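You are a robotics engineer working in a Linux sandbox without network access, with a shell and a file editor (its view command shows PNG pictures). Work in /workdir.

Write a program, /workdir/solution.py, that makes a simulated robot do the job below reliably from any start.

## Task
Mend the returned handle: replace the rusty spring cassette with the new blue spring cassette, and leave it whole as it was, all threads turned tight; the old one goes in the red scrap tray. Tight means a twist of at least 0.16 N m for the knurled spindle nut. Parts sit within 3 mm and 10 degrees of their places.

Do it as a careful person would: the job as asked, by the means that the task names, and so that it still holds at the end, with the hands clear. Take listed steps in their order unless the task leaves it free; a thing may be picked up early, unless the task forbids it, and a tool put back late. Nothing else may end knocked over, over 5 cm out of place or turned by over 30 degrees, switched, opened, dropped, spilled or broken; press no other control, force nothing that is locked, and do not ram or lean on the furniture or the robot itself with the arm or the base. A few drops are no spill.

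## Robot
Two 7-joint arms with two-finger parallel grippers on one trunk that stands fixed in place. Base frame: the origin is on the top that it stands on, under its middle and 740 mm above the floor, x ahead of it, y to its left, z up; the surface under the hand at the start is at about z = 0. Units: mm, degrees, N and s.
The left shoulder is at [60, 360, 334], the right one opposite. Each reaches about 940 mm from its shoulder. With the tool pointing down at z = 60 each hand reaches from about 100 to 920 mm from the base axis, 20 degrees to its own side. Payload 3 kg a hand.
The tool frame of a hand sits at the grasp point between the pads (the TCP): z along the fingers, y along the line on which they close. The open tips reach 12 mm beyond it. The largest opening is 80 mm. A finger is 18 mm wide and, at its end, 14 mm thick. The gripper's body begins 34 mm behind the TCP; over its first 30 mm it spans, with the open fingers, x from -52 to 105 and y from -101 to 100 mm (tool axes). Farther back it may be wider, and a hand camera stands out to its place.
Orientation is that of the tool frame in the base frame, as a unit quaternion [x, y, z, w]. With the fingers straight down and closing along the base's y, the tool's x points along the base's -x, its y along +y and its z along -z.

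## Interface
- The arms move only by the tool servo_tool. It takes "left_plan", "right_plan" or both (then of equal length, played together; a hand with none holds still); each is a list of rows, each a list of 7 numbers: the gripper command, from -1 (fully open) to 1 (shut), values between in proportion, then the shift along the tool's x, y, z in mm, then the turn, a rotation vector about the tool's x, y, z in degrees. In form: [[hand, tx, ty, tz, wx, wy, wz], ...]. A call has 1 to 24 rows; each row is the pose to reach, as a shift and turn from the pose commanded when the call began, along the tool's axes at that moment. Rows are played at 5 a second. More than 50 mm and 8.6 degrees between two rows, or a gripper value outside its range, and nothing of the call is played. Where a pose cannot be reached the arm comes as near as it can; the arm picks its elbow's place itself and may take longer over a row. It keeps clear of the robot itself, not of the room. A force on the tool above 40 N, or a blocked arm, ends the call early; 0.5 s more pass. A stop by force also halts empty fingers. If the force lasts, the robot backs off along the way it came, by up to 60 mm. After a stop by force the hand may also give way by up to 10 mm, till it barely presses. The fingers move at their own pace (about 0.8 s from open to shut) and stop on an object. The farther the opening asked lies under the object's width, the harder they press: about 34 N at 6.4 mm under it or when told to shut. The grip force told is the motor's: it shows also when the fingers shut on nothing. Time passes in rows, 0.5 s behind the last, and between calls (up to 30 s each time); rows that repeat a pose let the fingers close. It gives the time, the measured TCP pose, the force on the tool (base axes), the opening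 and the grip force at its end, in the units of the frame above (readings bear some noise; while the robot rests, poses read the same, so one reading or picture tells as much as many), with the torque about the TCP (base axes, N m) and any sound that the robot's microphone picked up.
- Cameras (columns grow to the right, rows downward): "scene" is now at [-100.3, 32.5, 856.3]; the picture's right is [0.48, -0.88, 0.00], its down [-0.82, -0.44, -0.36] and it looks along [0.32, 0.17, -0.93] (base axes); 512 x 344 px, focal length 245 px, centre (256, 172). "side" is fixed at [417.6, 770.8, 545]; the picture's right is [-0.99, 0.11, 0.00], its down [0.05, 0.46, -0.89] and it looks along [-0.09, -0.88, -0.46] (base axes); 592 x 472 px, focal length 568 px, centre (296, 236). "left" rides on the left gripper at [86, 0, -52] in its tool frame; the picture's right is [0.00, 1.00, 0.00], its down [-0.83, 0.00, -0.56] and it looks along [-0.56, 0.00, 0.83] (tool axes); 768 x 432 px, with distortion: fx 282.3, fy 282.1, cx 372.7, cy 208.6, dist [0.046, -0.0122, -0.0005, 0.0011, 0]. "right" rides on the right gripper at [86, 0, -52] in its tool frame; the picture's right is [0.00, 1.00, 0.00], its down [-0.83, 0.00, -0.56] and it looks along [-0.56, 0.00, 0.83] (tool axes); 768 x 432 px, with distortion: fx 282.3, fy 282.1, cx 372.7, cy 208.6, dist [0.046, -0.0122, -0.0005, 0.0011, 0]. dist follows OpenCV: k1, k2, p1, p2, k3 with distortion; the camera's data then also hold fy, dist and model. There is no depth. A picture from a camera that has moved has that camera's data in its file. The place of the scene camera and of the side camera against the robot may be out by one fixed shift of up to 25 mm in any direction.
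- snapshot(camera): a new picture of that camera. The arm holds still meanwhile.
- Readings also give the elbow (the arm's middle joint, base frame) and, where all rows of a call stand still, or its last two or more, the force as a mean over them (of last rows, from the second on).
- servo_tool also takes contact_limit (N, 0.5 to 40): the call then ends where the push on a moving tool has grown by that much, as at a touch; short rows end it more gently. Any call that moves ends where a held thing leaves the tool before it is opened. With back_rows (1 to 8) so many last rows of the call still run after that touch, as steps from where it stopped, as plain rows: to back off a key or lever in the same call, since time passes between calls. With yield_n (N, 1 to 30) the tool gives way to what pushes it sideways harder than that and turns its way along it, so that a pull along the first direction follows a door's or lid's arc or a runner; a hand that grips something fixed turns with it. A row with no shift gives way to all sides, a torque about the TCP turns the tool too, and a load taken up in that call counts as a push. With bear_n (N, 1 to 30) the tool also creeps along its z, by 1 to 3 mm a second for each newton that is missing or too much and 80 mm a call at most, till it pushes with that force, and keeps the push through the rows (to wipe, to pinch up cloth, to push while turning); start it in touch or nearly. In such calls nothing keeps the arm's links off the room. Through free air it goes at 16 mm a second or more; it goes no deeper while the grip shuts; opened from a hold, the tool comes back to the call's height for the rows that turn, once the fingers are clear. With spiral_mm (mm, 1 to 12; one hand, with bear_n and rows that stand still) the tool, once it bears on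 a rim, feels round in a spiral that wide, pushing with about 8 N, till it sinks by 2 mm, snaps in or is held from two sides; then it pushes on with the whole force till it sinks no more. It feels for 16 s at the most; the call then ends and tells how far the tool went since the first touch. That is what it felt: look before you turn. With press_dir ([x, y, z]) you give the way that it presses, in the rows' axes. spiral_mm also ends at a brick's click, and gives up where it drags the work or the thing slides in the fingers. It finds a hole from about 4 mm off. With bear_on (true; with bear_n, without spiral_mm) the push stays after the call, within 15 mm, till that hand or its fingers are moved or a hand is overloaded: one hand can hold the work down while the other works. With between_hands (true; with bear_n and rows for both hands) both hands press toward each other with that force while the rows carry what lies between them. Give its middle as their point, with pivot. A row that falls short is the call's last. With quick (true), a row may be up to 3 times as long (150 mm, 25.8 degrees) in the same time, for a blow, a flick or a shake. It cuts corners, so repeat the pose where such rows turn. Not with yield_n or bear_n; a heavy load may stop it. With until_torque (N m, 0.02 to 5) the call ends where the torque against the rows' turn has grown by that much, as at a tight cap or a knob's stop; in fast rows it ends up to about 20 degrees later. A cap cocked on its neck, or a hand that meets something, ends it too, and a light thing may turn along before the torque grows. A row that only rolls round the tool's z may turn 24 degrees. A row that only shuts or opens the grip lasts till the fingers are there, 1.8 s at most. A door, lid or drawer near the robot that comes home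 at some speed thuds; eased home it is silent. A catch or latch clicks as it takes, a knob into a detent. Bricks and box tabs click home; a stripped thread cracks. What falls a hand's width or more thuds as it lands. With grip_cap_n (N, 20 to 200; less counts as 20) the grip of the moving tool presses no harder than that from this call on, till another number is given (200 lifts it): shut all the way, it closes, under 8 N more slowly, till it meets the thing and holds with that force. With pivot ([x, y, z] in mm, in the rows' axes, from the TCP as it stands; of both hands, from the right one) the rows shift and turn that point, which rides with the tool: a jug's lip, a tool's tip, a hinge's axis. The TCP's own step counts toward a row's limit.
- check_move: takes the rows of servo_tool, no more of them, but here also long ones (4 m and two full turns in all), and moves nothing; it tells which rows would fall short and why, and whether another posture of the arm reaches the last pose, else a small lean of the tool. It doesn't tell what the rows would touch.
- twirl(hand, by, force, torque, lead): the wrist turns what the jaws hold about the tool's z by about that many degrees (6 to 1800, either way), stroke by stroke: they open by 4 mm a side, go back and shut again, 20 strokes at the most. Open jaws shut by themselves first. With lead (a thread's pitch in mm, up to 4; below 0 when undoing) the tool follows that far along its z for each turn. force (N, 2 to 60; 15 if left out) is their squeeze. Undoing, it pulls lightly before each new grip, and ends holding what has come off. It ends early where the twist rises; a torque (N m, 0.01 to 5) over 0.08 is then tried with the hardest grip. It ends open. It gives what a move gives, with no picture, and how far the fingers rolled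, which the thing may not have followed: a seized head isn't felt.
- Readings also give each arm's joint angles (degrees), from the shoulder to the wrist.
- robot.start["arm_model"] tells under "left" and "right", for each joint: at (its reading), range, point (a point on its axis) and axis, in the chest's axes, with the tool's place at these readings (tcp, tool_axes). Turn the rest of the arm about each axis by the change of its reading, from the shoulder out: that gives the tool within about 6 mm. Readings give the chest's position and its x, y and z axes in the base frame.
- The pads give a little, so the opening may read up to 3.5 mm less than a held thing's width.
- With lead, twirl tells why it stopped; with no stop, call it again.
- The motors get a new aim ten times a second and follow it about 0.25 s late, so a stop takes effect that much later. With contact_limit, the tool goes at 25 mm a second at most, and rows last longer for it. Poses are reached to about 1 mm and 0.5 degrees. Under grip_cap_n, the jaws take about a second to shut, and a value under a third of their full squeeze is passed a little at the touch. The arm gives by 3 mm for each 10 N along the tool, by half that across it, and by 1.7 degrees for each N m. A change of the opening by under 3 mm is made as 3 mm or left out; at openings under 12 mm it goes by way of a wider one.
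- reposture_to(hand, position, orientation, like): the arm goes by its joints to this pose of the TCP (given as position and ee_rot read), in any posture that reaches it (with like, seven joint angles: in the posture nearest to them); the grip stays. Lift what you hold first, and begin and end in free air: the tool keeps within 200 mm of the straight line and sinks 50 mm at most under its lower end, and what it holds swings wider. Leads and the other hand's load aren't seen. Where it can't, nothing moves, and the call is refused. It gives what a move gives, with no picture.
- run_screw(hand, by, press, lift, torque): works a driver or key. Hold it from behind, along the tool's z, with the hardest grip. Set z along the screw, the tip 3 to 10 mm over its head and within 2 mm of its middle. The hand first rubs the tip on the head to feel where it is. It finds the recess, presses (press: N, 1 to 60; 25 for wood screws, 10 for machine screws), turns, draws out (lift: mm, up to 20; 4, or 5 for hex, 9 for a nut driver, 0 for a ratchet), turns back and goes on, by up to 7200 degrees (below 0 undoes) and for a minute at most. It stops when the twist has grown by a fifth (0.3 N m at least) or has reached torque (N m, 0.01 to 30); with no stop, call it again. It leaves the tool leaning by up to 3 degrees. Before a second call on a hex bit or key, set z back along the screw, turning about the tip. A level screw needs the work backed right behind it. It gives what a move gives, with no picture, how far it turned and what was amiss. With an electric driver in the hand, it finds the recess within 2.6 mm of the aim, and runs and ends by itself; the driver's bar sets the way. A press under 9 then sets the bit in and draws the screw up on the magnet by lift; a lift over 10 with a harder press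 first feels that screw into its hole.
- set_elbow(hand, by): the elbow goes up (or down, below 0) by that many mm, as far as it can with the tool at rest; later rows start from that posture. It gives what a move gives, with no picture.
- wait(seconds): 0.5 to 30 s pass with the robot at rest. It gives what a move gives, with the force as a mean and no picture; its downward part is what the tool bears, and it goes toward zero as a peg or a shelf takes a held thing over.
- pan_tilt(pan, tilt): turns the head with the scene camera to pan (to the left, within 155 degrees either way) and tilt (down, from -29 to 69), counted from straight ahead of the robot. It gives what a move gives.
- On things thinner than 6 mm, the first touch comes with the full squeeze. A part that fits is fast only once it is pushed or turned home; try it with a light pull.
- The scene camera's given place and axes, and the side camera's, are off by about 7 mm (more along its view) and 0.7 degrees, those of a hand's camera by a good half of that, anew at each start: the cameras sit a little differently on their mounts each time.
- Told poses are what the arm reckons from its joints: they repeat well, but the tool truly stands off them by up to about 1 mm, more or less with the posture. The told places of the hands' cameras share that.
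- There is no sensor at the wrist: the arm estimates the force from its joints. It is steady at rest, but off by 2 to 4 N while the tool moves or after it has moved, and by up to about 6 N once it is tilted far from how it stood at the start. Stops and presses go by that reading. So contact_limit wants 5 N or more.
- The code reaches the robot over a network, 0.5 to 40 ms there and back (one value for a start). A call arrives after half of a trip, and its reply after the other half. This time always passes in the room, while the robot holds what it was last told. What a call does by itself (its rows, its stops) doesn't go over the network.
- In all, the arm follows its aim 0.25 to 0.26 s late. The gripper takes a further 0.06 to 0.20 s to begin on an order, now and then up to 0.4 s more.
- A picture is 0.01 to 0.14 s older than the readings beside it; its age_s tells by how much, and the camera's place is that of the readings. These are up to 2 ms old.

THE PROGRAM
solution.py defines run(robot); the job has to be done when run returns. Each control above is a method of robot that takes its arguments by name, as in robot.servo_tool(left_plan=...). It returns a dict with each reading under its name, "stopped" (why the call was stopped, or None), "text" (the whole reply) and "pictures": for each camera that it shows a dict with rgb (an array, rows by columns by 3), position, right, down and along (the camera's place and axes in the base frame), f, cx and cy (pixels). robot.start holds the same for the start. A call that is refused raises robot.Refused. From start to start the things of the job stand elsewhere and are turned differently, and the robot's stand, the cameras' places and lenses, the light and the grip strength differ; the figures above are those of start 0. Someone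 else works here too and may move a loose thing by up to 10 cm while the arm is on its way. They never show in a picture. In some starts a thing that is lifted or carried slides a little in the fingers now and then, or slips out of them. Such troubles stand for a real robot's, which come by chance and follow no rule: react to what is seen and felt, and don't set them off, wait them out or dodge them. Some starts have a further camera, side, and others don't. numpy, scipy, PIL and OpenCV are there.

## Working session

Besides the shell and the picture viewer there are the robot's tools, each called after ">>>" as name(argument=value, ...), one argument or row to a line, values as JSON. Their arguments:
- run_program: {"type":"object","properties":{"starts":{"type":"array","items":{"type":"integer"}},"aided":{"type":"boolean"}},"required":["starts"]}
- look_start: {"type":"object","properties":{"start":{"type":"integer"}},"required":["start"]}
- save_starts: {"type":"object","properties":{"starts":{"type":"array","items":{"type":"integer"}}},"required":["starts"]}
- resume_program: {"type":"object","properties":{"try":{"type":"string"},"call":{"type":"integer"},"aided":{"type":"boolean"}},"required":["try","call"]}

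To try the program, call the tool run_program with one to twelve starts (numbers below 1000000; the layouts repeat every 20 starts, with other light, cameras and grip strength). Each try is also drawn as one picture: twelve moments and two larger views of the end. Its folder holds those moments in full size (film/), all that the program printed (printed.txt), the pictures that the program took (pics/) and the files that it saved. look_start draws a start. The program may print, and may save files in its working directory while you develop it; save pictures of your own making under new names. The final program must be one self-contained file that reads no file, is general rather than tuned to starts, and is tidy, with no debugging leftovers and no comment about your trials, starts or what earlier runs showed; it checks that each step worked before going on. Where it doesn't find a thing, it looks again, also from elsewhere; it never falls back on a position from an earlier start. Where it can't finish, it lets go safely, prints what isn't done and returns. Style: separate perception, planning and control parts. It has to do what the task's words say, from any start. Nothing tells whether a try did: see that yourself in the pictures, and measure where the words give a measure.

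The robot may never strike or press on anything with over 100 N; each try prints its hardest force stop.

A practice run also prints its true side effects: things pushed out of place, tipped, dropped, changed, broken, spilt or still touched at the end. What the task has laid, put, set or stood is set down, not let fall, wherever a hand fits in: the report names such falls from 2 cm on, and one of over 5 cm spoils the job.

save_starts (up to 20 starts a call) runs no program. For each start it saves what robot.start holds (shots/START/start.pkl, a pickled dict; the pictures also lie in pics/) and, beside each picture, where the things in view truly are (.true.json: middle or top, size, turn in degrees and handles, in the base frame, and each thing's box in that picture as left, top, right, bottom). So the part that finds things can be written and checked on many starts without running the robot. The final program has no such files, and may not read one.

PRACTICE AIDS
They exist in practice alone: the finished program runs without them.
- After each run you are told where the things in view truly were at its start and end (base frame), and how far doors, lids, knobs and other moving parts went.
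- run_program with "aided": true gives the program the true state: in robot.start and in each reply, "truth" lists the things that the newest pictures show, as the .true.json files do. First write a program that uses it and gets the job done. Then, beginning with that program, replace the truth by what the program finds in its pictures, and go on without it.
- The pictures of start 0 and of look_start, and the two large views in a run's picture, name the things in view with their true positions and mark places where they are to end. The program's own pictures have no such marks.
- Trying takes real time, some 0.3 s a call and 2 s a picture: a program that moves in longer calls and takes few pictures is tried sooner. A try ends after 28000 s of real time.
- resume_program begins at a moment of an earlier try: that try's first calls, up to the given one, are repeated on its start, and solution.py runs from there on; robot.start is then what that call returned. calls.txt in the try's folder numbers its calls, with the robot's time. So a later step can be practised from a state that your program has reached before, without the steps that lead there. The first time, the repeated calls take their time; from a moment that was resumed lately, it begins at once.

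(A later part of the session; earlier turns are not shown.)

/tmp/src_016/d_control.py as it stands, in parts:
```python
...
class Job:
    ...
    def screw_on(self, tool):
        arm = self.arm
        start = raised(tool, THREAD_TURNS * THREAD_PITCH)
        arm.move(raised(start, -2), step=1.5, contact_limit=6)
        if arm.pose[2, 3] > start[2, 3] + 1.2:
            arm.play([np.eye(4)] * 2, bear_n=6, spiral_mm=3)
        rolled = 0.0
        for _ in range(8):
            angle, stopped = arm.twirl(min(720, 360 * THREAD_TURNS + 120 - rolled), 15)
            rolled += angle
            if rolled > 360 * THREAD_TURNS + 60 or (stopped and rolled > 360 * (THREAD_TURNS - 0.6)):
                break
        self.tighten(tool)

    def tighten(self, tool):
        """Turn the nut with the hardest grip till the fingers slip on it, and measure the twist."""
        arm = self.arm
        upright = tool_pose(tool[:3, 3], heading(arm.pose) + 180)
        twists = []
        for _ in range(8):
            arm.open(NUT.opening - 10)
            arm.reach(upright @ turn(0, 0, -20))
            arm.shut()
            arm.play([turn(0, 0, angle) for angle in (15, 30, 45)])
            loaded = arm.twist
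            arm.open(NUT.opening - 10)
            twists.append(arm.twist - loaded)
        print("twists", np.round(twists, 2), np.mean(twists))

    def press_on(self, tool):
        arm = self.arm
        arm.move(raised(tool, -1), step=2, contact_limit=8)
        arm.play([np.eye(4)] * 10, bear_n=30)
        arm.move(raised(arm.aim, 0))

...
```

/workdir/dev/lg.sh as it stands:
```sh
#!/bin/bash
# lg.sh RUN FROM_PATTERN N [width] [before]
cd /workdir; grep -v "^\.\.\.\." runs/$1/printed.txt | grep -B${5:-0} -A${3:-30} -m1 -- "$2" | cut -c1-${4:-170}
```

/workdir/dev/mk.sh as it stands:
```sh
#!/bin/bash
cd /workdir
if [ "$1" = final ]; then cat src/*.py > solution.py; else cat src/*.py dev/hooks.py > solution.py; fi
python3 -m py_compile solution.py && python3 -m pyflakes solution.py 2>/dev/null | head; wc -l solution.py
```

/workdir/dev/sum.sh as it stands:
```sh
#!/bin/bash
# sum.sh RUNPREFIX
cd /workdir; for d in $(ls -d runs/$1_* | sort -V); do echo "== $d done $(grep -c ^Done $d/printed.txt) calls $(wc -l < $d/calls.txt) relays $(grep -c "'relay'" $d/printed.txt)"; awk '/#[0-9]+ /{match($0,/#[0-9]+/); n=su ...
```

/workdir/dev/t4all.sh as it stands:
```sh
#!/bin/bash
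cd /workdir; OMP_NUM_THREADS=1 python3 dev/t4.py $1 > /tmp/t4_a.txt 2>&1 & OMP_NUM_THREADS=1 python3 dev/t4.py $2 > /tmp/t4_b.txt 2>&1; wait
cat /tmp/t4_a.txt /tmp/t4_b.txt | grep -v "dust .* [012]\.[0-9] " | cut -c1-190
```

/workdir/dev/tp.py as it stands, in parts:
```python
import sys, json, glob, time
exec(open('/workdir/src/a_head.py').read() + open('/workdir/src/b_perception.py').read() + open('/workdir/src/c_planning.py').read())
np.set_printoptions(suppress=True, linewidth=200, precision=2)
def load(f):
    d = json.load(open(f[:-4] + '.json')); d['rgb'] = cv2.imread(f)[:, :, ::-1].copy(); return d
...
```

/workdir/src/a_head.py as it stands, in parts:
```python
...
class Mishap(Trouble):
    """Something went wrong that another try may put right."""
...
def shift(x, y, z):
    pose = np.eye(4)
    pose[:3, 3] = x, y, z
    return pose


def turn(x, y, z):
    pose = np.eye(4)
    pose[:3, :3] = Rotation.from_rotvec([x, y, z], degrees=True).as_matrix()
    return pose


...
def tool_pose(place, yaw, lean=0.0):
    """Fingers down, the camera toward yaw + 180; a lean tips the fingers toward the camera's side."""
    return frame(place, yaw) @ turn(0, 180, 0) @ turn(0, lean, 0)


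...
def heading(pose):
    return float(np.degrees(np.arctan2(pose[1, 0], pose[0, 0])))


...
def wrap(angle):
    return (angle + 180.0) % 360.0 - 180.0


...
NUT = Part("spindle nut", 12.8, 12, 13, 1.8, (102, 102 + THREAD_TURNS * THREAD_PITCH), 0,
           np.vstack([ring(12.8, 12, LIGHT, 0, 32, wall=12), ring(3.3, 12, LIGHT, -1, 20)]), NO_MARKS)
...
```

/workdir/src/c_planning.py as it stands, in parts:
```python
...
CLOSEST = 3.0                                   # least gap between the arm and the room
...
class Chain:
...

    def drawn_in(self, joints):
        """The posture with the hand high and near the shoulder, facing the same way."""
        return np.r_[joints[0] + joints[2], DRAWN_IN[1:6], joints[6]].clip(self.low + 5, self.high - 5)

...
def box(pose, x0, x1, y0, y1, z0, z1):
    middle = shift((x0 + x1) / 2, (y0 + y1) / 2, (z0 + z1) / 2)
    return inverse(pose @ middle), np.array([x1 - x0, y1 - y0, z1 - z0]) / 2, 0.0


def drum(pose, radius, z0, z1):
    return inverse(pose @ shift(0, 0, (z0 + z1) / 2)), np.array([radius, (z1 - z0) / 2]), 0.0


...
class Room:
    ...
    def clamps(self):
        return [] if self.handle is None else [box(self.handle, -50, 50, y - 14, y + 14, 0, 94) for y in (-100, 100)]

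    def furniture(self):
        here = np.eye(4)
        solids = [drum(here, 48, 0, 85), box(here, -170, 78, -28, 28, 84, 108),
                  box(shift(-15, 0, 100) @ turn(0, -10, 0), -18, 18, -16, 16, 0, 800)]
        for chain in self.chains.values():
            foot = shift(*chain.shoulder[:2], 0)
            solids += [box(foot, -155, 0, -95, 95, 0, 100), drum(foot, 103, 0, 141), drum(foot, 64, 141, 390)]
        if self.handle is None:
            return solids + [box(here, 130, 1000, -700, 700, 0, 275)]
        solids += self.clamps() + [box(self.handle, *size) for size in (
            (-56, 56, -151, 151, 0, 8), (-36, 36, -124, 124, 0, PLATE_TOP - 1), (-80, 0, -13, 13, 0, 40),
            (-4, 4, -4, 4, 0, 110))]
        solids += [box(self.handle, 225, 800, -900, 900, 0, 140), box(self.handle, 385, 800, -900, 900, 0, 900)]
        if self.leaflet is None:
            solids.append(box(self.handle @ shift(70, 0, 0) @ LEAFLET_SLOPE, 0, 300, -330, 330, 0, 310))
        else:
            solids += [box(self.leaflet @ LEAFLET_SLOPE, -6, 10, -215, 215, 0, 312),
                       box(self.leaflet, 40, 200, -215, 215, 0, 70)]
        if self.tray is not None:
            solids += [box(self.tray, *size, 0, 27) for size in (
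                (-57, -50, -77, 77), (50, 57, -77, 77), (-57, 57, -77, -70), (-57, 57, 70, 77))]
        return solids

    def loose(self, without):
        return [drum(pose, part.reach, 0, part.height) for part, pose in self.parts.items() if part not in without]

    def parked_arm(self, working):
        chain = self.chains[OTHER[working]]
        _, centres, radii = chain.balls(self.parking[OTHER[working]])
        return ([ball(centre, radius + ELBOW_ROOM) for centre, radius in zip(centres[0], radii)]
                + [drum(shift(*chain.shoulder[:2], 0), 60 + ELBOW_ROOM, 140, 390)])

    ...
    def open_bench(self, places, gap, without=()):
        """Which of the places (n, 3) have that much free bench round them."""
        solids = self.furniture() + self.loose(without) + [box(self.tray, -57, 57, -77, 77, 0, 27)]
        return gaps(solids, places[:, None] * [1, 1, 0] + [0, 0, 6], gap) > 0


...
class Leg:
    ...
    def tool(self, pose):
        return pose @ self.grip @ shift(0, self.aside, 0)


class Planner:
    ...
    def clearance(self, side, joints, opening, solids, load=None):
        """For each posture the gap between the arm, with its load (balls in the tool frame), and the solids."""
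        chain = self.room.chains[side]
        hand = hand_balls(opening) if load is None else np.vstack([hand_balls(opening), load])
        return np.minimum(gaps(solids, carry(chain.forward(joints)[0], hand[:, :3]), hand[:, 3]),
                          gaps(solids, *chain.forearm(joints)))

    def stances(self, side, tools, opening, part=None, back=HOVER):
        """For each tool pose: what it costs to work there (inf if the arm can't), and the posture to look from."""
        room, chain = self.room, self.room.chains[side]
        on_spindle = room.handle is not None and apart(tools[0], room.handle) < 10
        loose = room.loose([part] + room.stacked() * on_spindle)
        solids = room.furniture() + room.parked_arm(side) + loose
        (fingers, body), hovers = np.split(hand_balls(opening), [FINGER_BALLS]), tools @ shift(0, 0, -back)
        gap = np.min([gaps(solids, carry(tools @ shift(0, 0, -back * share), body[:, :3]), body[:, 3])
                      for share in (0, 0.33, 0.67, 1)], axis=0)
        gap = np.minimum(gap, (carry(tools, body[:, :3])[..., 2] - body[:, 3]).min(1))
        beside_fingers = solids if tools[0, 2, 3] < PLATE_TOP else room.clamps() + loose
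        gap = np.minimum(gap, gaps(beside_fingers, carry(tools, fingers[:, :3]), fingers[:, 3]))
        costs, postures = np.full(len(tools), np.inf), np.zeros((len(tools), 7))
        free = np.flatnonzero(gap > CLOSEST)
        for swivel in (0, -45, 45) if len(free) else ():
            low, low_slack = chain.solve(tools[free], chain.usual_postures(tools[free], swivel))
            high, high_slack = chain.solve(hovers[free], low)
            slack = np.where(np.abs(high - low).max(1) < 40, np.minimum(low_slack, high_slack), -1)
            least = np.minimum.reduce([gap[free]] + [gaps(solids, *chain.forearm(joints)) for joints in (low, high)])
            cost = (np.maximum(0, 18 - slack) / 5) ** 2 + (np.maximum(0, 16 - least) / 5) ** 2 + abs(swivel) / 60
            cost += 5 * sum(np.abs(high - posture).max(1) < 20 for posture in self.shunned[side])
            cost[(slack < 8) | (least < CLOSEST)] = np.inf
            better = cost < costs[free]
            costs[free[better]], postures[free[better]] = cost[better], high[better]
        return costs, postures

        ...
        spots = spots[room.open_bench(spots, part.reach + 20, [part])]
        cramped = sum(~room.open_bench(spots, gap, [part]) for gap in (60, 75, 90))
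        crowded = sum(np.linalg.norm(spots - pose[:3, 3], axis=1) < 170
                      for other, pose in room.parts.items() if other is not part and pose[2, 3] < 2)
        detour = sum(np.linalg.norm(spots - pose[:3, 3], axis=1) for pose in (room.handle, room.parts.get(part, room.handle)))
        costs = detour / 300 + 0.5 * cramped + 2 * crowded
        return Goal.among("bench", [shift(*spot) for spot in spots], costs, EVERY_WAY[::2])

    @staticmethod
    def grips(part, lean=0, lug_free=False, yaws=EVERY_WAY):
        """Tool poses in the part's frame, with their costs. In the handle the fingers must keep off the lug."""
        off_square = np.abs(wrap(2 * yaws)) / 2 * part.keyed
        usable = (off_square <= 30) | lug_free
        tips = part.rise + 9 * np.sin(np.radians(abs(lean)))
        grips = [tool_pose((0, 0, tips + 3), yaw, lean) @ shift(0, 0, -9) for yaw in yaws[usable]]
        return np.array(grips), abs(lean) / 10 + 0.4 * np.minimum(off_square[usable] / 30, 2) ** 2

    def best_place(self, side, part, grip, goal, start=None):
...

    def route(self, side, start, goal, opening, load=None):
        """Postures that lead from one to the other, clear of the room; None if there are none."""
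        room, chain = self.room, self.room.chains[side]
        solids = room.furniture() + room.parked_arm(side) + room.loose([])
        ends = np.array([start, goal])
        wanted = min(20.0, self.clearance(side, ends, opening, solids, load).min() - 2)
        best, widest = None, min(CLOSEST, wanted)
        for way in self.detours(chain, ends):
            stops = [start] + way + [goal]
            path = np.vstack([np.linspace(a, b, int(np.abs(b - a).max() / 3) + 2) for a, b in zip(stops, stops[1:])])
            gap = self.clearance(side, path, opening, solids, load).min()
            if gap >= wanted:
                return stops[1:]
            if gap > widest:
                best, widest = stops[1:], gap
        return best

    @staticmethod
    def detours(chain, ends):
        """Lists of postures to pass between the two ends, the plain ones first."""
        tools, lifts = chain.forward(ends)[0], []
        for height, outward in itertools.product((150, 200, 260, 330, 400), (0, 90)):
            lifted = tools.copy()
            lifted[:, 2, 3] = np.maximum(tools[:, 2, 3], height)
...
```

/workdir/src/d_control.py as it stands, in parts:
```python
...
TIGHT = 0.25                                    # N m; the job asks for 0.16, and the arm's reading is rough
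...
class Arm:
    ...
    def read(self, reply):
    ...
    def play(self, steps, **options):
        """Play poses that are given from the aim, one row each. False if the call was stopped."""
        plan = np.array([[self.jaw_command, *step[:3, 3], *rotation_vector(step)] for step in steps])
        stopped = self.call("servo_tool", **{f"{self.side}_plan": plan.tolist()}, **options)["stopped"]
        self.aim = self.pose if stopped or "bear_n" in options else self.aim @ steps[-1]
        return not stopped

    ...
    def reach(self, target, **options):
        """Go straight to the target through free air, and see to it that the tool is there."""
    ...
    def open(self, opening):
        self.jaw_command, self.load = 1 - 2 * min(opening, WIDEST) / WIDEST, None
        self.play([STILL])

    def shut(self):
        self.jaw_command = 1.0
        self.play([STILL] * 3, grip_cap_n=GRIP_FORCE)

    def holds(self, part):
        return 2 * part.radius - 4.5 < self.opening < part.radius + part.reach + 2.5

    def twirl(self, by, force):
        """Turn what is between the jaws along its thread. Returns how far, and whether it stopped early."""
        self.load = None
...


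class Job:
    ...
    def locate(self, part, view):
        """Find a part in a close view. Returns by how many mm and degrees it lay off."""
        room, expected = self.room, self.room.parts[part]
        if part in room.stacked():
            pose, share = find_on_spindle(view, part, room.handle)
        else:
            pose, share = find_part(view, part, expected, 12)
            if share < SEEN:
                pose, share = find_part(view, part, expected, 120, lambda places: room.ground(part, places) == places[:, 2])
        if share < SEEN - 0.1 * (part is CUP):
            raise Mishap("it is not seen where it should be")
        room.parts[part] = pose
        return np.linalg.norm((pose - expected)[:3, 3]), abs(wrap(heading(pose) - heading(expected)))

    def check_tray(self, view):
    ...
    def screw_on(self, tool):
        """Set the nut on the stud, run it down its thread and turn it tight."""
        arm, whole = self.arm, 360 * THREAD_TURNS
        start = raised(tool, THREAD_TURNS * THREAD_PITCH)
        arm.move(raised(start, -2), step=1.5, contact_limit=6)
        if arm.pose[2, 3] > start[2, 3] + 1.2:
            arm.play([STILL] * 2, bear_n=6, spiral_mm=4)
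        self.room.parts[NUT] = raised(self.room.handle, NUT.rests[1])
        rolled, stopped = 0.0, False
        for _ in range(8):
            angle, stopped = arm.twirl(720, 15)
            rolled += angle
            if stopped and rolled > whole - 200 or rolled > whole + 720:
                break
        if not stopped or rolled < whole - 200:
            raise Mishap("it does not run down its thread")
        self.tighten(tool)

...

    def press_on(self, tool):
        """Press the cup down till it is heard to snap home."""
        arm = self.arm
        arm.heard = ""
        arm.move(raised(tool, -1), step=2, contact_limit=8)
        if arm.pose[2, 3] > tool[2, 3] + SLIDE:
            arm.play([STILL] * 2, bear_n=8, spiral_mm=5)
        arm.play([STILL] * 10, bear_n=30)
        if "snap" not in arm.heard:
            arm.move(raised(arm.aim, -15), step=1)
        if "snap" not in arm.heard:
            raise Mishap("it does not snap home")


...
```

```bash
cd /workdir && dev/sum.sh 023 20; dev/lg.sh 023_start2 "Done: put the rusty" 140 210
```

```text
== runs/023_start2 done 7 calls 210 relays 2
   #173 The spindle nut: it does not lie as it should.
   #208 The spindle nut: the hand fell short of its place.
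   #209 Stopped: the spindle nut is not to be seen. Not done: fit the nut and turn it tight; press on the dust cup.
Done: put the rusty cassette in the scrap tray
  leg blue spri ('left', '(182.2 -255.4 15.5 y-168.7 t0.0)', 'aside 0', 'relay', 'cost 10.5') 4.4s
   #90 334s l repos  (298.6 256.7 200.1 y0.4 t29.9) q[63,-30,-48,160,-10,70,31] f[1,0,0] op57.5/0  dq 3
   #91 336s l repos  (382.9 34.2 253.0 y-79.7 t10.4) q[71,-4,-25,134,-6,60,-29] f[2,1,0] op57.5/0  dq 1
   #92 339s l repos  (181.4 -255.1 199.5 y-168.6 t0.1) q[79,22,0,109,0,49,-90] f[1,0,-2] op57.5/0  dq 0
   #93 340s l repos  (182.0 -255.2 91.1 y-168.7 t0.1) q[78,33,1,110,-1,37,-89] f[-1,0,-1] op57.5/0  dq 1
   #94 look left 
  find blue spri 12 (180.4 -260.8 0.0 y-34.7 t0.0) share 0.97 TRUE [184.0, -262.0, 7.0] y-34.0 t0
  leg blue spri ('left', '(198.7 -259.3 18.8 y80.3 t30.0)', 'aside -18', 'relay', 'cost 12.4') 4.4s
   #95 345s l repos  (271.9 -254.8 150.4 y-168.7 t0.0) q[70,30,1,104,-1,46,-97] f[0,0,0] op57.5/0  dq 1
   #96 348s l repos  (211.0 -266.9 155.1 y-46.5 t21.7) q[70,25,6,116,30,26,2] f[2,1,0] op57.5/0  dq 0
   #97 351s l repos  (204.5 -221.9 150.4 y80.4 t30.1) q[70,20,11,128,60,7,101] f[2,-1,2] op57.5/0  dq 2
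   #98 352s l repos  (205.4 -222.5 84.1 y80.3 t30.1) q[56,33,27,123,69,-3,86] f[2,0,2] op57.5/0  dq 0
   #99 look left 
  find blue spri 12 (180.9 -261.4 0.0 y-32.9 t0.0) share 0.95 TRUE [184.0, -262.0, 7.0] y-34.0 t0
   #100 354s l servo1  (204.9 -222.3 83.7 y80.2 t30.0) f[1,1,2] op79.7/0  
   #101 354s l servo2  (202.2 -238.9 53.4 y82.1 t30.0) f[1,0,2] op79.7/0  
   #102 356s l servo8 contac=10 (199.2 -258.9 18.9 y82.2 t30.1) f[1,1,1] op79.7/0  
   #103 358s l servo3 grip_c=40 (198.9 -258.9 19.0 y82.2 t30.0) f[1,0,1] op36.7/30  
   #104 359s l servo2  (202.3 -236.3 57.4 y82.2 t30.0) f[3,-2,0] op36.7/31  
   #105 361s l repos  (201.3 -236.9 150.4 y81.9 t30.0) q[76,22,5,126,60,7,105] f[2,0,0] op36.7/30  dq 0
   #106 363s l repos  (161.6 -177.8 302.4 y20.0 t24.3) q[75,-4,1,133,30,39,77] f[2,-1,0] op36.7/30  dq 2
   #107 365s l repos  (187.4 -8.5 388.0 y-21.2 t0.2) q[67,-30,3,140,2,70,48] f[0,0,-2] op36.7/30  dq 4
   #108 366s l repos  (209.4 -165.7 314.6 y-14.7 t13.5) q[66,5,4,114,12,69,51] f[2,0,0] op36.7/30  dq 0
   #109 368s l repos  (224.9 -279.9 150.0 y-5.2 t30.0) q[61,40,10,88,22,68,53] f[1,2,0] op36.7/31  dq 1
   #110 369s l repos  (224.4 -280.2 64.6 y-5.2 t29.9) q[62,48,10,87,22,61,50] f[2,1,2] op36.7/30  dq 1
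   #111 373s l servo16 contac=6 (224.4 -280.4 18.7 y-5.2 t30.0) f[2,-1,2] op36.7/30 row16 TOUCH 
   #112 374s l servo1  (224.3 -280.3 18.6 y-5.2 t30.0) f[2,-1,1] op57.8/0  
   #113 375s l servo4  (262.3 -282.8 83.3 y-5.2 t30.0) f[2,1,1] op57.8/0  
   #114 look left 
  find blue spri 12 (218.5 -279.9 0.0 y-132.1 t0.0) share 0.94 TRUE [218.0, -281.0, 7.0] y-133.0 t0
  leg blue spri ('left', '(218.5 -279.9 15.5 y-132.1 t0.0)', 'aside 0', 'direct', 'cost 0.8') 0.0s
   #115 376s l repos  (261.0 -283.2 150.0 y-5.2 t29.9) q[59,43,10,83,21,71,52] f[2,0,0] op57.8/0  dq 0
   #116 378s l repos  (251.0 -271.0 136.5 y-67.6 t15.5) q[53,40,22,92,-2,61,6] f[2,-1,0] op57.8/0  dq 0
   #117 380s l repos  (218.7 -280.3 149.8 y-132.4 t0.3) q[47,37,33,101,-25,50,-41] f[2,1,1] op57.8/0  dq 1
   #118 381s l repos  (218.6 -279.6 90.4 y-132.1 t0.1) q[49,42,30,101,-28,45,-39] f[3,0,1] op57.8/0  dq 0
   #119 look left 
  find blue spri 12 (219.1 -280.0 0.0 y-132.6 t0.0) share 0.99 TRUE [218.0, -281.0, 7.0] y-133.0 t0
   #120 382s l servo1  (218.2 -280.0 90.9 y-132.1 t0.1) f[3,0,1] op57.8/0  
   #121 383s l servo2  (218.5 -279.9 55.7 y-132.6 t0.1) f[0,0,2] op57.8/0  
   #122 385s l servo9 contac=10 (218.2 -280.0 15.3 y-132.6 t0.0) f[2,1,2] op57.8/0  
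   #123 386s l servo3 grip_c=40 (219.4 -279.9 15.4 y-132.6 t0.1) f[1,1,2] op36.7/31  
   #124 387s l servo2  (219.2 -279.6 60.5 y-132.6 t0.1) f[0,1,0] op36.7/30  
   #125 388s l repos  (219.9 -279.6 150.1 y-132.6 t0.1) q[47,36,33,101,-25,50,-41] f[1,1,0] op36.7/31  dq 0
   #126 390s l repos  (234.5 -156.0 135.7 y-114.7 t3.6) q[55,19,17,126,-13,39,-34] f[0,0,1] op36.7/31  dq 0
   #127 391s l repos  (250.4 -19.8 140.6 y-89.9 t0.2) q[58,0,6,152,0,28,-26] f[-1,0,0] op36.7/31  dq 6
   #128 397s l servo24 contac=7 (250.2 -20.5 96.1 y-89.9 t0.1) f[0,2,2] op36.7/30 row24 TOUCH 
   #129 398s l servo3 bear_n=8 (250.2 -20.5 96.1 y-90.0 t0.1) f[-1,4,7] op36.7/31  
   #130 399s l servo1  (250.2 -20.5 96.1 y-90.0 t0.1) f[0,2,2] op57.8/0  
   #131 401s l servo4  (249.6 -20.1 168.4 y-90.0 t0.1) f[2,1,-1] op57.8/0  
   #132 402s l servo1  (250.7 -19.6 171.3 y-90.0 t0.1) f[1,0,-1] op57.8/0  
   #133 look left 
  spindle blue spri (250.5 -20.4 80.0 y-90.1 t0.0) dz 0.0 share 0.88 TRUE [250.0, -22.0, 87.0] y-90.0 t0
Done: fit the blue cassette
  leg stop cam ('left', '(250.0 -78.8 93.8 y-89.4 t0.0)', 'aside 0', 'direct', 'cost 0.0') 0.0s
   #134 403s l servo3  (250.5 -79.2 169.2 y-89.5 t0.1) f[2,2,-1] op57.8/0  
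   #135 look left 
  find stop cam 12 (250.1 -78.7 80.0 y90.5 t0.0) share 0.82 TRUE [251.0, -74.0, 85.0] y-89.0 t0
   #136 404s l servo1  (250.5 -78.8 169.0 y-89.5 t0.2) f[2,2,-1] op46.7/0  
   #137 405s l servo2  (250.3 -78.2 133.4 y-89.5 t0.1) f[2,0,2] op46.7/0  
   #138 407s l servo9 contac=10 (250.7 -78.5 93.4 y-89.5 t0.2) f[1,0,2] op46.7/0  
   #139 409s l servo3 grip_c=40 (250.6 -78.5 93.5 y-89.5 t0.2) f[1,0,2] op25.9/30  
   #140 411s l servo8  (250.2 -78.1 139.2 y-89.5 t0.2) f[2,1,-2] op25.9/31  
   #141 412s l repos  (250.6 -19.7 139.0 y-90.2 t0.2) q[54,1,9,152,0,27,-26] f[0,-1,0] op25.9/31  dq 9
   #142 416s l servo17 contac=7 (250.7 -20.7 106.5 y-90.2 t0.1) f[1,0,2] op25.9/31 row17 TOUCH 
   #143 417s l servo3 bear_n=8 (250.8 -20.6 106.5 y-90.2 t0.2) f[-1,3,10] op25.9/31  
   #144 419s l servo1  (250.7 -20.6 106.4 y-90.2 t0.1) f[1,0,1] op46.7/0  
   #145 420s l servo4  (249.8 -20.1 178.3 y-90.2 t0.1) f[2,1,-1] op46.7/0  
   #146 421s l servo1  (250.9 -19.9 181.7 y-90.2 t0.1) f[1,0,-1] op46.7/0  
   #147 look left 
  spindle stop cam (250.5 -20.4 93.0 y90.1 t0.0) dz 0.0 share 0.68 TRUE [250.0, -16.0, 98.0] y-90.0 t0
Done: fit the stop cam
  leg spindle n ('left', '(248.3 32.6 93.8 y-89.9 t0.0)', 'aside 0', 'direct', 'cost 0.6') 0.1s
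   #148 422s l servo3  (247.7 32.2 169.4 y-89.7 t0.1) f[0,-2,2] op46.7/0  
   #149 look left 
  find spindle n 12 (248.4 32.6 80.0 y-119.9 t0.0) share 0.79 TRUE [249.0, 33.0, 86.0] y166.0 t0
   #150 423s l servo1  (247.8 32.4 169.0 y-89.6 t0.1) f[0,-2,2] op46.7/0  
   #151 424s l servo2  (248.2 32.8 133.8 y-89.6 t0.1) f[1,0,2] op46.7/0  
   #152 426s l servo9 contac=10 (248.7 32.6 93.8 y-89.6 t0.1) f[1,1,1] op46.7/0  
   #153 428s l servo3 grip_c=40 (248.7 32.6 93.9 y-89.6 t0.1) f[0,0,1] op24.6/31  
   #154 430s l servo8  (248.6 33.0 139.0 y-89.6 t0.1) f[2,0,0] op24.6/31  
   #155 431s l repos  (250.7 -20.3 138.9 y-89.6 t0.1) q[52,1,11,152,-1,28,-26] f[2,1,0] op24.6/31  dq 12
   #156 434s l servo13 contac=6 (250.3 -20.6 122.1 y-89.6 t0.1) f[0,0,2] op24.6/31 row13 TOUCH 
   #157 484s l twirl by=720 force=15 lead=1 (250.7 -20.2 120.0 y-89.8 t0.6) q[38,5,25,151,-5,25,-22] f[2,0,2] op38.9/0 fingers rolled: 720.0 | strokes: 6 
   #158 534s l twirl by=720 force=15 lead=1 (250.6 -21.1 118.0 y-89.8 t1.2) q[32,5,30,151,-6,26,-22] f[0,0,1] op38.9/0 fingers rolled: 720.0 | strokes: 6 
   #159 577s l twirl by=720 force=15 lead=1 (250.4 -19.9 117.0 y89.4 t1.3) q[-1,11,61,150,-22,27,-191] f[0,0,2] op39.4/0 fingers rolled: 720.0 | strokes: 5 
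   #160 636s l twirl by=720 force=15 lead=1 (250.6 -19.2 116.9 y91.0 t1.9) q[1,10,59,150,-21,28,-190] f[1,1,0] op39.4/0 fingers rolled: 720.0 | strokes: 6 
   #161 676s l twirl by=720 force=15 lead=1 (251.5 -19.8 118.5 y-140.2 t1.8) q[16,7,46,150,-13,27,-67] f[1,1,2] op39.7/0 fingers rolled: 112.0 | strokes: 5 | stopped: it turns too hard, or the strokes slip, at 
   #162 677s l servo1  (251.5 -19.7 118.5 y-140.2 t1.8) f[1,1,2] op35.6/0  
   #163 679s l servo11  (250.6 -20.5 115.8 y-59.3 t0.3) f[1,-1,1] op35.6/0  
   #164 681s l servo3 grip_c=40 (250.5 -20.6 115.9 y-59.3 t0.3) f[0,-1,1] op25.1/31  
   #165 682s l servo6 until_=0.25 (250.6 -20.6 115.9 y-61.7 t0.3) f[0,0,0] op25.1/31 row2 the torque grew by the amount asked 
   #166 683s l servo1  (250.6 -20.6 115.9 y-61.7 t0.3) f[0,1,0] op35.1/0  
   #167 683s l servo1  (250.5 -20.7 115.8 y-59.7 t0.3) f[1,0,1] op35.1/0  
   #168 685s l servo3 grip_c=40 (250.6 -20.6 115.8 y-59.7 t0.3) f[2,1,1] op25.1/30  
   #169 686s l servo6 until_=0.25 (250.5 -20.7 115.9 y-78.8 t0.2) f[2,1,2] op24.6/31 row3 the torque grew by the amount asked 
   #170 687s l servo3  (250.4 -20.7 115.9 y-102.4 t0.2) f[2,0,1] op24.6/32  
   #171 688s l servo1  (250.4 -20.7 115.8 y-102.4 t0.2) f[1,1,0] op45.6/0  
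   #172 689s l servo3  (250.1 -20.9 190.8 y-102.4 t0.2) f[1,0,0] op45.6/0  
   #173 look left 
  spindle spindle n (250.5 -20.4 102.0 y0.1 t0.0) dz 0.0 share 0.85 TRUE [250.0, -20.0, 108.0] y177.0 t0
The spindle nut: it does not lie as it should. Trying again.
   #174 690s l servo1  (249.9 -20.9 191.0 y-102.4 t0.2) f[2,0,-1] op45.6/0  
   #175 692s l repos  (232.0 -56.6 226.4 y-99.8 t15.2) q[42,0,25,133,0,62,-31] f[0,1,-1] op45.6/0  dq 5
   #176 693s l repos  (250.2 -62.3 260.4 y-90.0 t33.8) q[70,10,1,115,-11,87,-16] f[1,1,0] op45.6/0  dq 3
   #177 look left 
  find spindle n 520 (348.2 -226.7 0.0 y0.0 t0.0) share 0.42 TRUE [250.0, -20.0, 108.0] y177.0 t0
  find spindle n 520 (196.6 70.1 8.0 y0.0 t0.0) share 0.46 TRUE [250.0, -20.0, 108.0] y177.0 t0
  find spindle n 520 (241.8 -5.9 80.0 y0.0 t0.0) share 0.48 TRUE [250.0, -20.0, 108.0] y177.0 t0
  spindle spindle n (250.5 -20.4 102.0 y0.1 t0.0) dz 0.0 share 0.94 TRUE [250.0, -20.0, 108.0] y177.0 t0
  leg spindle n ('left', '(250.5 -20.4 115.8 y0.1 t0.0)', 'aside 0', 'direct', 'cost 0.0') 0.1s
   #178 697s l repos  (248.2 -47.8 216.0 y-45.1 t16.7) q[68,1,-1,133,-5,62,24] f[2,0,2] op45.6/0  dq 1
   #179 698s l repos  (250.1 -20.3 191.3 y0.2 t0.2) q[64,-7,0,151,0,36,64] f[2,-1,1] op45.6/0  dq 1
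   #180 look left 
  spindle spindle n (250.5 -20.4 102.0 y0.1 t0.0) dz 0.0 share 0.65 TRUE [250.0, -20.0, 108.0] y177.0 t0
   #181 699s l servo1  (250.0 -20.3 191.0 y-0.0 t0.3) f[2,-1,1] op45.6/0  
   #182 700s l servo2  (250.4 -20.6 156.2 y-0.0 t0.3) f[1,0,0] op45.6/0  
   #183 702s l servo9 contac=10 (250.4 -20.4 116.0 y-0.0 t0.3) f[1,0,1] op45.6/0  
   #184 704s l servo3 grip_c=40 (250.4 -20.3 116.1 y-0.0 t0.3) f[2,0,1] op25.1/31  
   #185 771s l twirl by=-800 force=40 lead=-1 (249.8 -21.1 118.3 y30.5 t0.2) q[46,5,16,152,-3,24,96] f[1,2,-1] op39.7/0 fingers rolled: -751.0 | strokes: 6 
   #186 833s l twirl by=-800 force=40 lead=-1 (250.4 -20.5 120.5 y30.4 t0.4) q[41,4,22,152,-4,24,97] f[2,1,0] op38.6/0 fingers rolled: -720.0 | strokes: 5 
   #187 891s l twirl by=-800 force=40 lead=-1 (250.9 -20.1 127.1 y30.3 t0.2) q[39,3,24,152,-3,26,96] f[2,0,-2] op24.6/31 fingers rolled: -720.0 | strokes: 5 | stopped: it has come off its thread and is still he
   #188 892s l servo3 grip_c=40 (250.9 -20.1 127.1 y30.3 t0.2) f[2,0,-1] op24.6/31  
   #189 893s l servo2  (250.6 -20.4 139.5 y30.3 t0.2) f[2,0,-2] op24.6/31  
   #190 894s l repos  (250.7 -20.4 139.3 y30.3 t0.2) q[39,1,25,152,-1,28,94] f[2,0,-2] op24.6/31  dq 25
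   #191 898s l servo13 contac=6 (251.1 -20.2 122.6 y30.1 t0.2) f[0,-1,1] op24.6/32 row13 TOUCH 
   #192 939s l twirl by=720 force=15 lead=1 (250.0 -20.7 121.1 y-150.0 t0.5) q[24,5,38,151,-7,25,-82] f[0,0,2] op38.9/0 fingers rolled: 720.0 | strokes: 5 
   #193 990s l twirl by=720 force=15 lead=1 (250.7 -20.4 119.3 y-151.0 t1.3) q[17,6,45,151,-9,26,-82] f[2,0,1] op38.9/0 fingers rolled: 720.0 | strokes: 6 
   #194 1041s l twirl by=720 force=15 lead=1 (250.6 -20.6 117.5 y-151.0 t1.8) q[16,7,45,150,-9,26,-81] f[2,-1,0] op39.4/0 fingers rolled: 720.0 | strokes: 6 
   #195 1061s l twirl by=720 force=15 lead=1 (250.5 -20.4 117.1 y-171.6 t1.2) q[13,7,48,151,-10,26,-101] f[1,0,1] op39.7/0 fingers rolled: 23.0 | strokes: 3 | stopped: it turns too hard, or the strokes slip, at
   #196 1062s l servo1  (250.5 -20.4 117.1 y-171.6 t1.2) f[0,0,1] op35.9/0  
   #197 1066s l servo17  (251.3 -19.7 116.3 y60.3 t0.3) f[1,0,2] op35.9/0  
   #198 1067s l servo3 grip_c=40 (251.0 -19.4 116.1 y60.2 t0.5) f[-1,3,3] op25.1/32  
   #199 1069s l servo6 until_=0.25 (251.4 -19.2 116.5 y41.9 t0.2) f[1,0,-1] op24.6/31 row3 the torque grew by the amount asked 
   #200 1070s l servo1  (251.5 -19.3 116.5 y42.2 t0.1) f[1,0,-1] op35.6/0  
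   #201 1071s l servo3  (251.3 -20.7 116.5 y60.7 t0.4) f[2,0,0] op35.6/0  
   #202 1072s l servo3 grip_c=40 (251.0 -19.8 116.5 y60.7 t0.4) f[1,1,0] op25.1/31  
   #203 1074s l servo6 until_=0.25 (251.0 -20.0 116.4 y41.0 t0.1) f[2,0,1] op24.6/31 row3 the torque grew by the amount asked 
   #204 1075s l servo3  (251.5 -19.6 116.8 y36.7 t0.2) f[2,-2,2] op24.8/31 left hand out of reach, approached as far as the arm can: row 1 (row 1: joint 7 at its end (1 is at the shoulder); short by 0.0 mm and 
   #205 1076s l servo1  (251.6 -19.4 116.8 y36.4 t0.1) f[3,-1,1] op45.9/0  
   #206 1077s l servo4  (251.0 -19.5 191.6 y36.4 t0.1) f[1,1,-1] op45.9/0  
```

```bash
cd /workdir && python3 - <<'E'
import re
p='src/d_control.py'; s=open(p).read()
s=s.replace("""        return np.linalg.norm((pose - expected)[:3, 3]), abs(wrap(heading(pose) - heading(expected)))
""","""        return np.linalg.norm((pose - expected)[:3, 3]), abs(wrap(heading(pose) - heading(expected))) * part.keyed
""")
old=s[s.index("        rolled, stopped = 0.0, False\n"):s.index("    def press_on")]
new='''        rolled = 0.0
        for _ in range(7):
            angle, stopped = arm.twirl(720, 15)
            rolled += angle
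            if rolled > whole + (-200 if stopped else 200):
                return self.tighten(tool)
            arm.reach(tool_pose((*tool[:2, 3], arm.pose[2, 3]), heading(arm.pose) + 180))
        raise Mishap("it does not run down its thread")

    def tighten(self, tool):
        """Turn the nut with the hardest grip till the twist has been reached in two strokes running."""
        arm, reached = self.arm, 0
        roll = self.room.chains[arm.side].roll_to_middle(arm.joints)
        start = tool_pose(tool[:3, 3], heading(arm.pose) + 180) @ turn(0, 0, np.clip(roll - 30, -170, 170))
        for _ in range(10):
            arm.open(NUT.opening - 10)
            arm.reach(start)
            arm.shut()
            if not arm.holds(NUT):
                break
            free = arm.play([turn(0, 0, angle) for angle in range(8, 49, 8)], until_torque=TIGHT)
            reached = 0 if free else reached + 1
            if reached == 2:
                arm.play([turn(0, 0, angle) for angle in (8, 16, 24)])
                return
        raise Mishap("it does not turn tight")

'''
s=s.replace(old,new)
open(p,'w').write(s)

p='src/c_planning.py'; s=open(p).read()
s=s.replace('''    def drawn_in(self, joints):''','''    def roll_to_middle(self, joints):
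        """The turn about the tool's z that brings the last joint to the middle of its range."""
        return ((self.low[6] + self.high[6]) / 2 - joints[6]) * np.sign(self.axes[6] @ self.tool[:3, 2])

    def drawn_in(self, joints):''')
old=s[s.index("    def furniture(self):"):s.index("        if self.handle is None:\n            return solids + [box(here")]
new='''    def trunk(self):
        """The robot's mast and the feet of its arms."""
        here = np.eye(4)
        solids = [drum(here, 48, 0, 85), box(here, -170, 78, -28, 28, 84, 108),
                  box(shift(-15, 0, 100) @ turn(0, -10, 0), -18, 18, -16, 16, 0, 800)]
        for chain in self.chains.values():
            foot = shift(*chain.shoulder[:2], 0)
            solids += [box(foot, -155, 0, -95, 95, 0, 100), drum(foot, 103, 0, 141), drum(foot, 64, 141, 390)]
        return solids

    def furniture(self):
'''
s=s.replace(old,new)
s=s.replace("            return solids + [box(here, 130, 1000, -700, 700, 0, 275)]\n        solids += self.clamps()","            return [box(np.eye(4), 130, 1000, -700, 700, 0, 275)]\n        solids = self.clamps()")
s=s.replace("solids = self.furniture() + self.loose(without) + [box(self.tray","solids = self.trunk() + self.furniture() + self.loose(without) + [box(self.tray")
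s=s.replace("solids = room.furniture() + room.parked_arm(side) + loose","solids = room.trunk() + room.parked_arm(side) + room.furniture() + loose")
old=s[s.index("    def route(self"):s.index("    @staticmethod\n    def detours")]
new='''    def route(self, side, start, goal, opening, load=None):
        """Postures that lead from one to the other, clear of the room; None if there are none.

        If no way keeps well clear of the robot too, that is left to the robot, which guards itself.
        """
        room, ends = self.room, np.array([start, goal])
        things = room.furniture() + room.loose([])
        for solids in (things + room.trunk() + room.parked_arm(side), things):
            wanted = min(20.0, self.clearance(side, ends, opening, solids, load).min() - 2)
            best, widest = None, min(CLOSEST, wanted)
            for way in self.detours(room.chains[side], ends):
                stops = [start] + way + [goal]
                path = [np.linspace(a, b, int(np.abs(b - a).max() / 3) + 2) for a, b in zip(stops, stops[1:])]
                gap = self.clearance(side, np.vstack(path), opening, solids, load).min()
                if gap >= wanted:
                    return stops[1:]
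                if gap > widest:
                    best, widest = stops[1:], gap
            if best is not None:
                return best
        return None

'''
s=s.replace(old,new)
open(p,'w').write(s)
E
dev/mk.sh; python3 - <<'E'
import pickle
st=pickle.load(open('/workdir/shots/0/start.pkl','rb'))
print(st['arm_model']['left']['range'], st['arm_model']['right']['range'])
E
dev/t4all.sh "1" "14"
```

```text
1512 solution.py
[[-164.0, 164.0], [-99.0, 99.0], [-164.0, 164.0], [6.0, 174.0], [-164.0, 164.0], [-33.0, 179.0], [-209.0, 119.0]] [[-164.0, 164.0], [-99.0, 99.0], [-164.0, 164.0], [6.0, 174.0], [-164.0, 164.0], [-33.0, 179.0], [-209.0, 119.0]]
== 1 left [300. -20.   0.   0.] leaf [443.97  20.24   0.    10.  ] new [ 356.36 -273.11    0.    -49.  ]
   rusty left  4.6 (300,-24,99 y-90 l30) 0 -> (308,260,23 y0 l30) [ 67.  18.  -2. 118. -12.  71. -18.] [ 15.   6.   1. 154.  10.  50.   7.] hops 2 1.7s
   blue  left  0.0 (356,-273,16 y-49 l0) 0 -> (300,-20,96 y-90 l0) [65. 44. -0. 90. -0. 46. 16.] [ 58.  -1.   0. 147.   0.  34. -32.] hops 1 0.1s
== 14 right [250.  30.   0.   0.] leaf [456.63 -41.95   0.    -3.  ] new [ 252.07 -179.6     0.   -146.  ]
   rusty right 0.8 (250,30,96 y90 l0) 0 -> (240,310,20 y150 l0) [ 64.  -3.  -0. 150.  -0.  33. -26.] [ 50.  47.  30.  91. -29.  50. -59.] hops 1 0.4s
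   blue  left  7.2 (250,-182,18 y-131 l20) 0 -> (377,199,18 y-165 l20) [ 81.  33.  -5. 109. -17.  52. -42.] [ 19.   1.   4. 163. -91.  12. -53.] hops 3 4.5s
   blue  right 0.0 (380,200,16 y0 l0) 0 -> (250,30,96 y90 l0) [ 60.  36.  -0. 105.  -0.  39.  60.] [ 64.  -3.  -0. 150.  -0.  33. -26.] hops 1 0.1s
```

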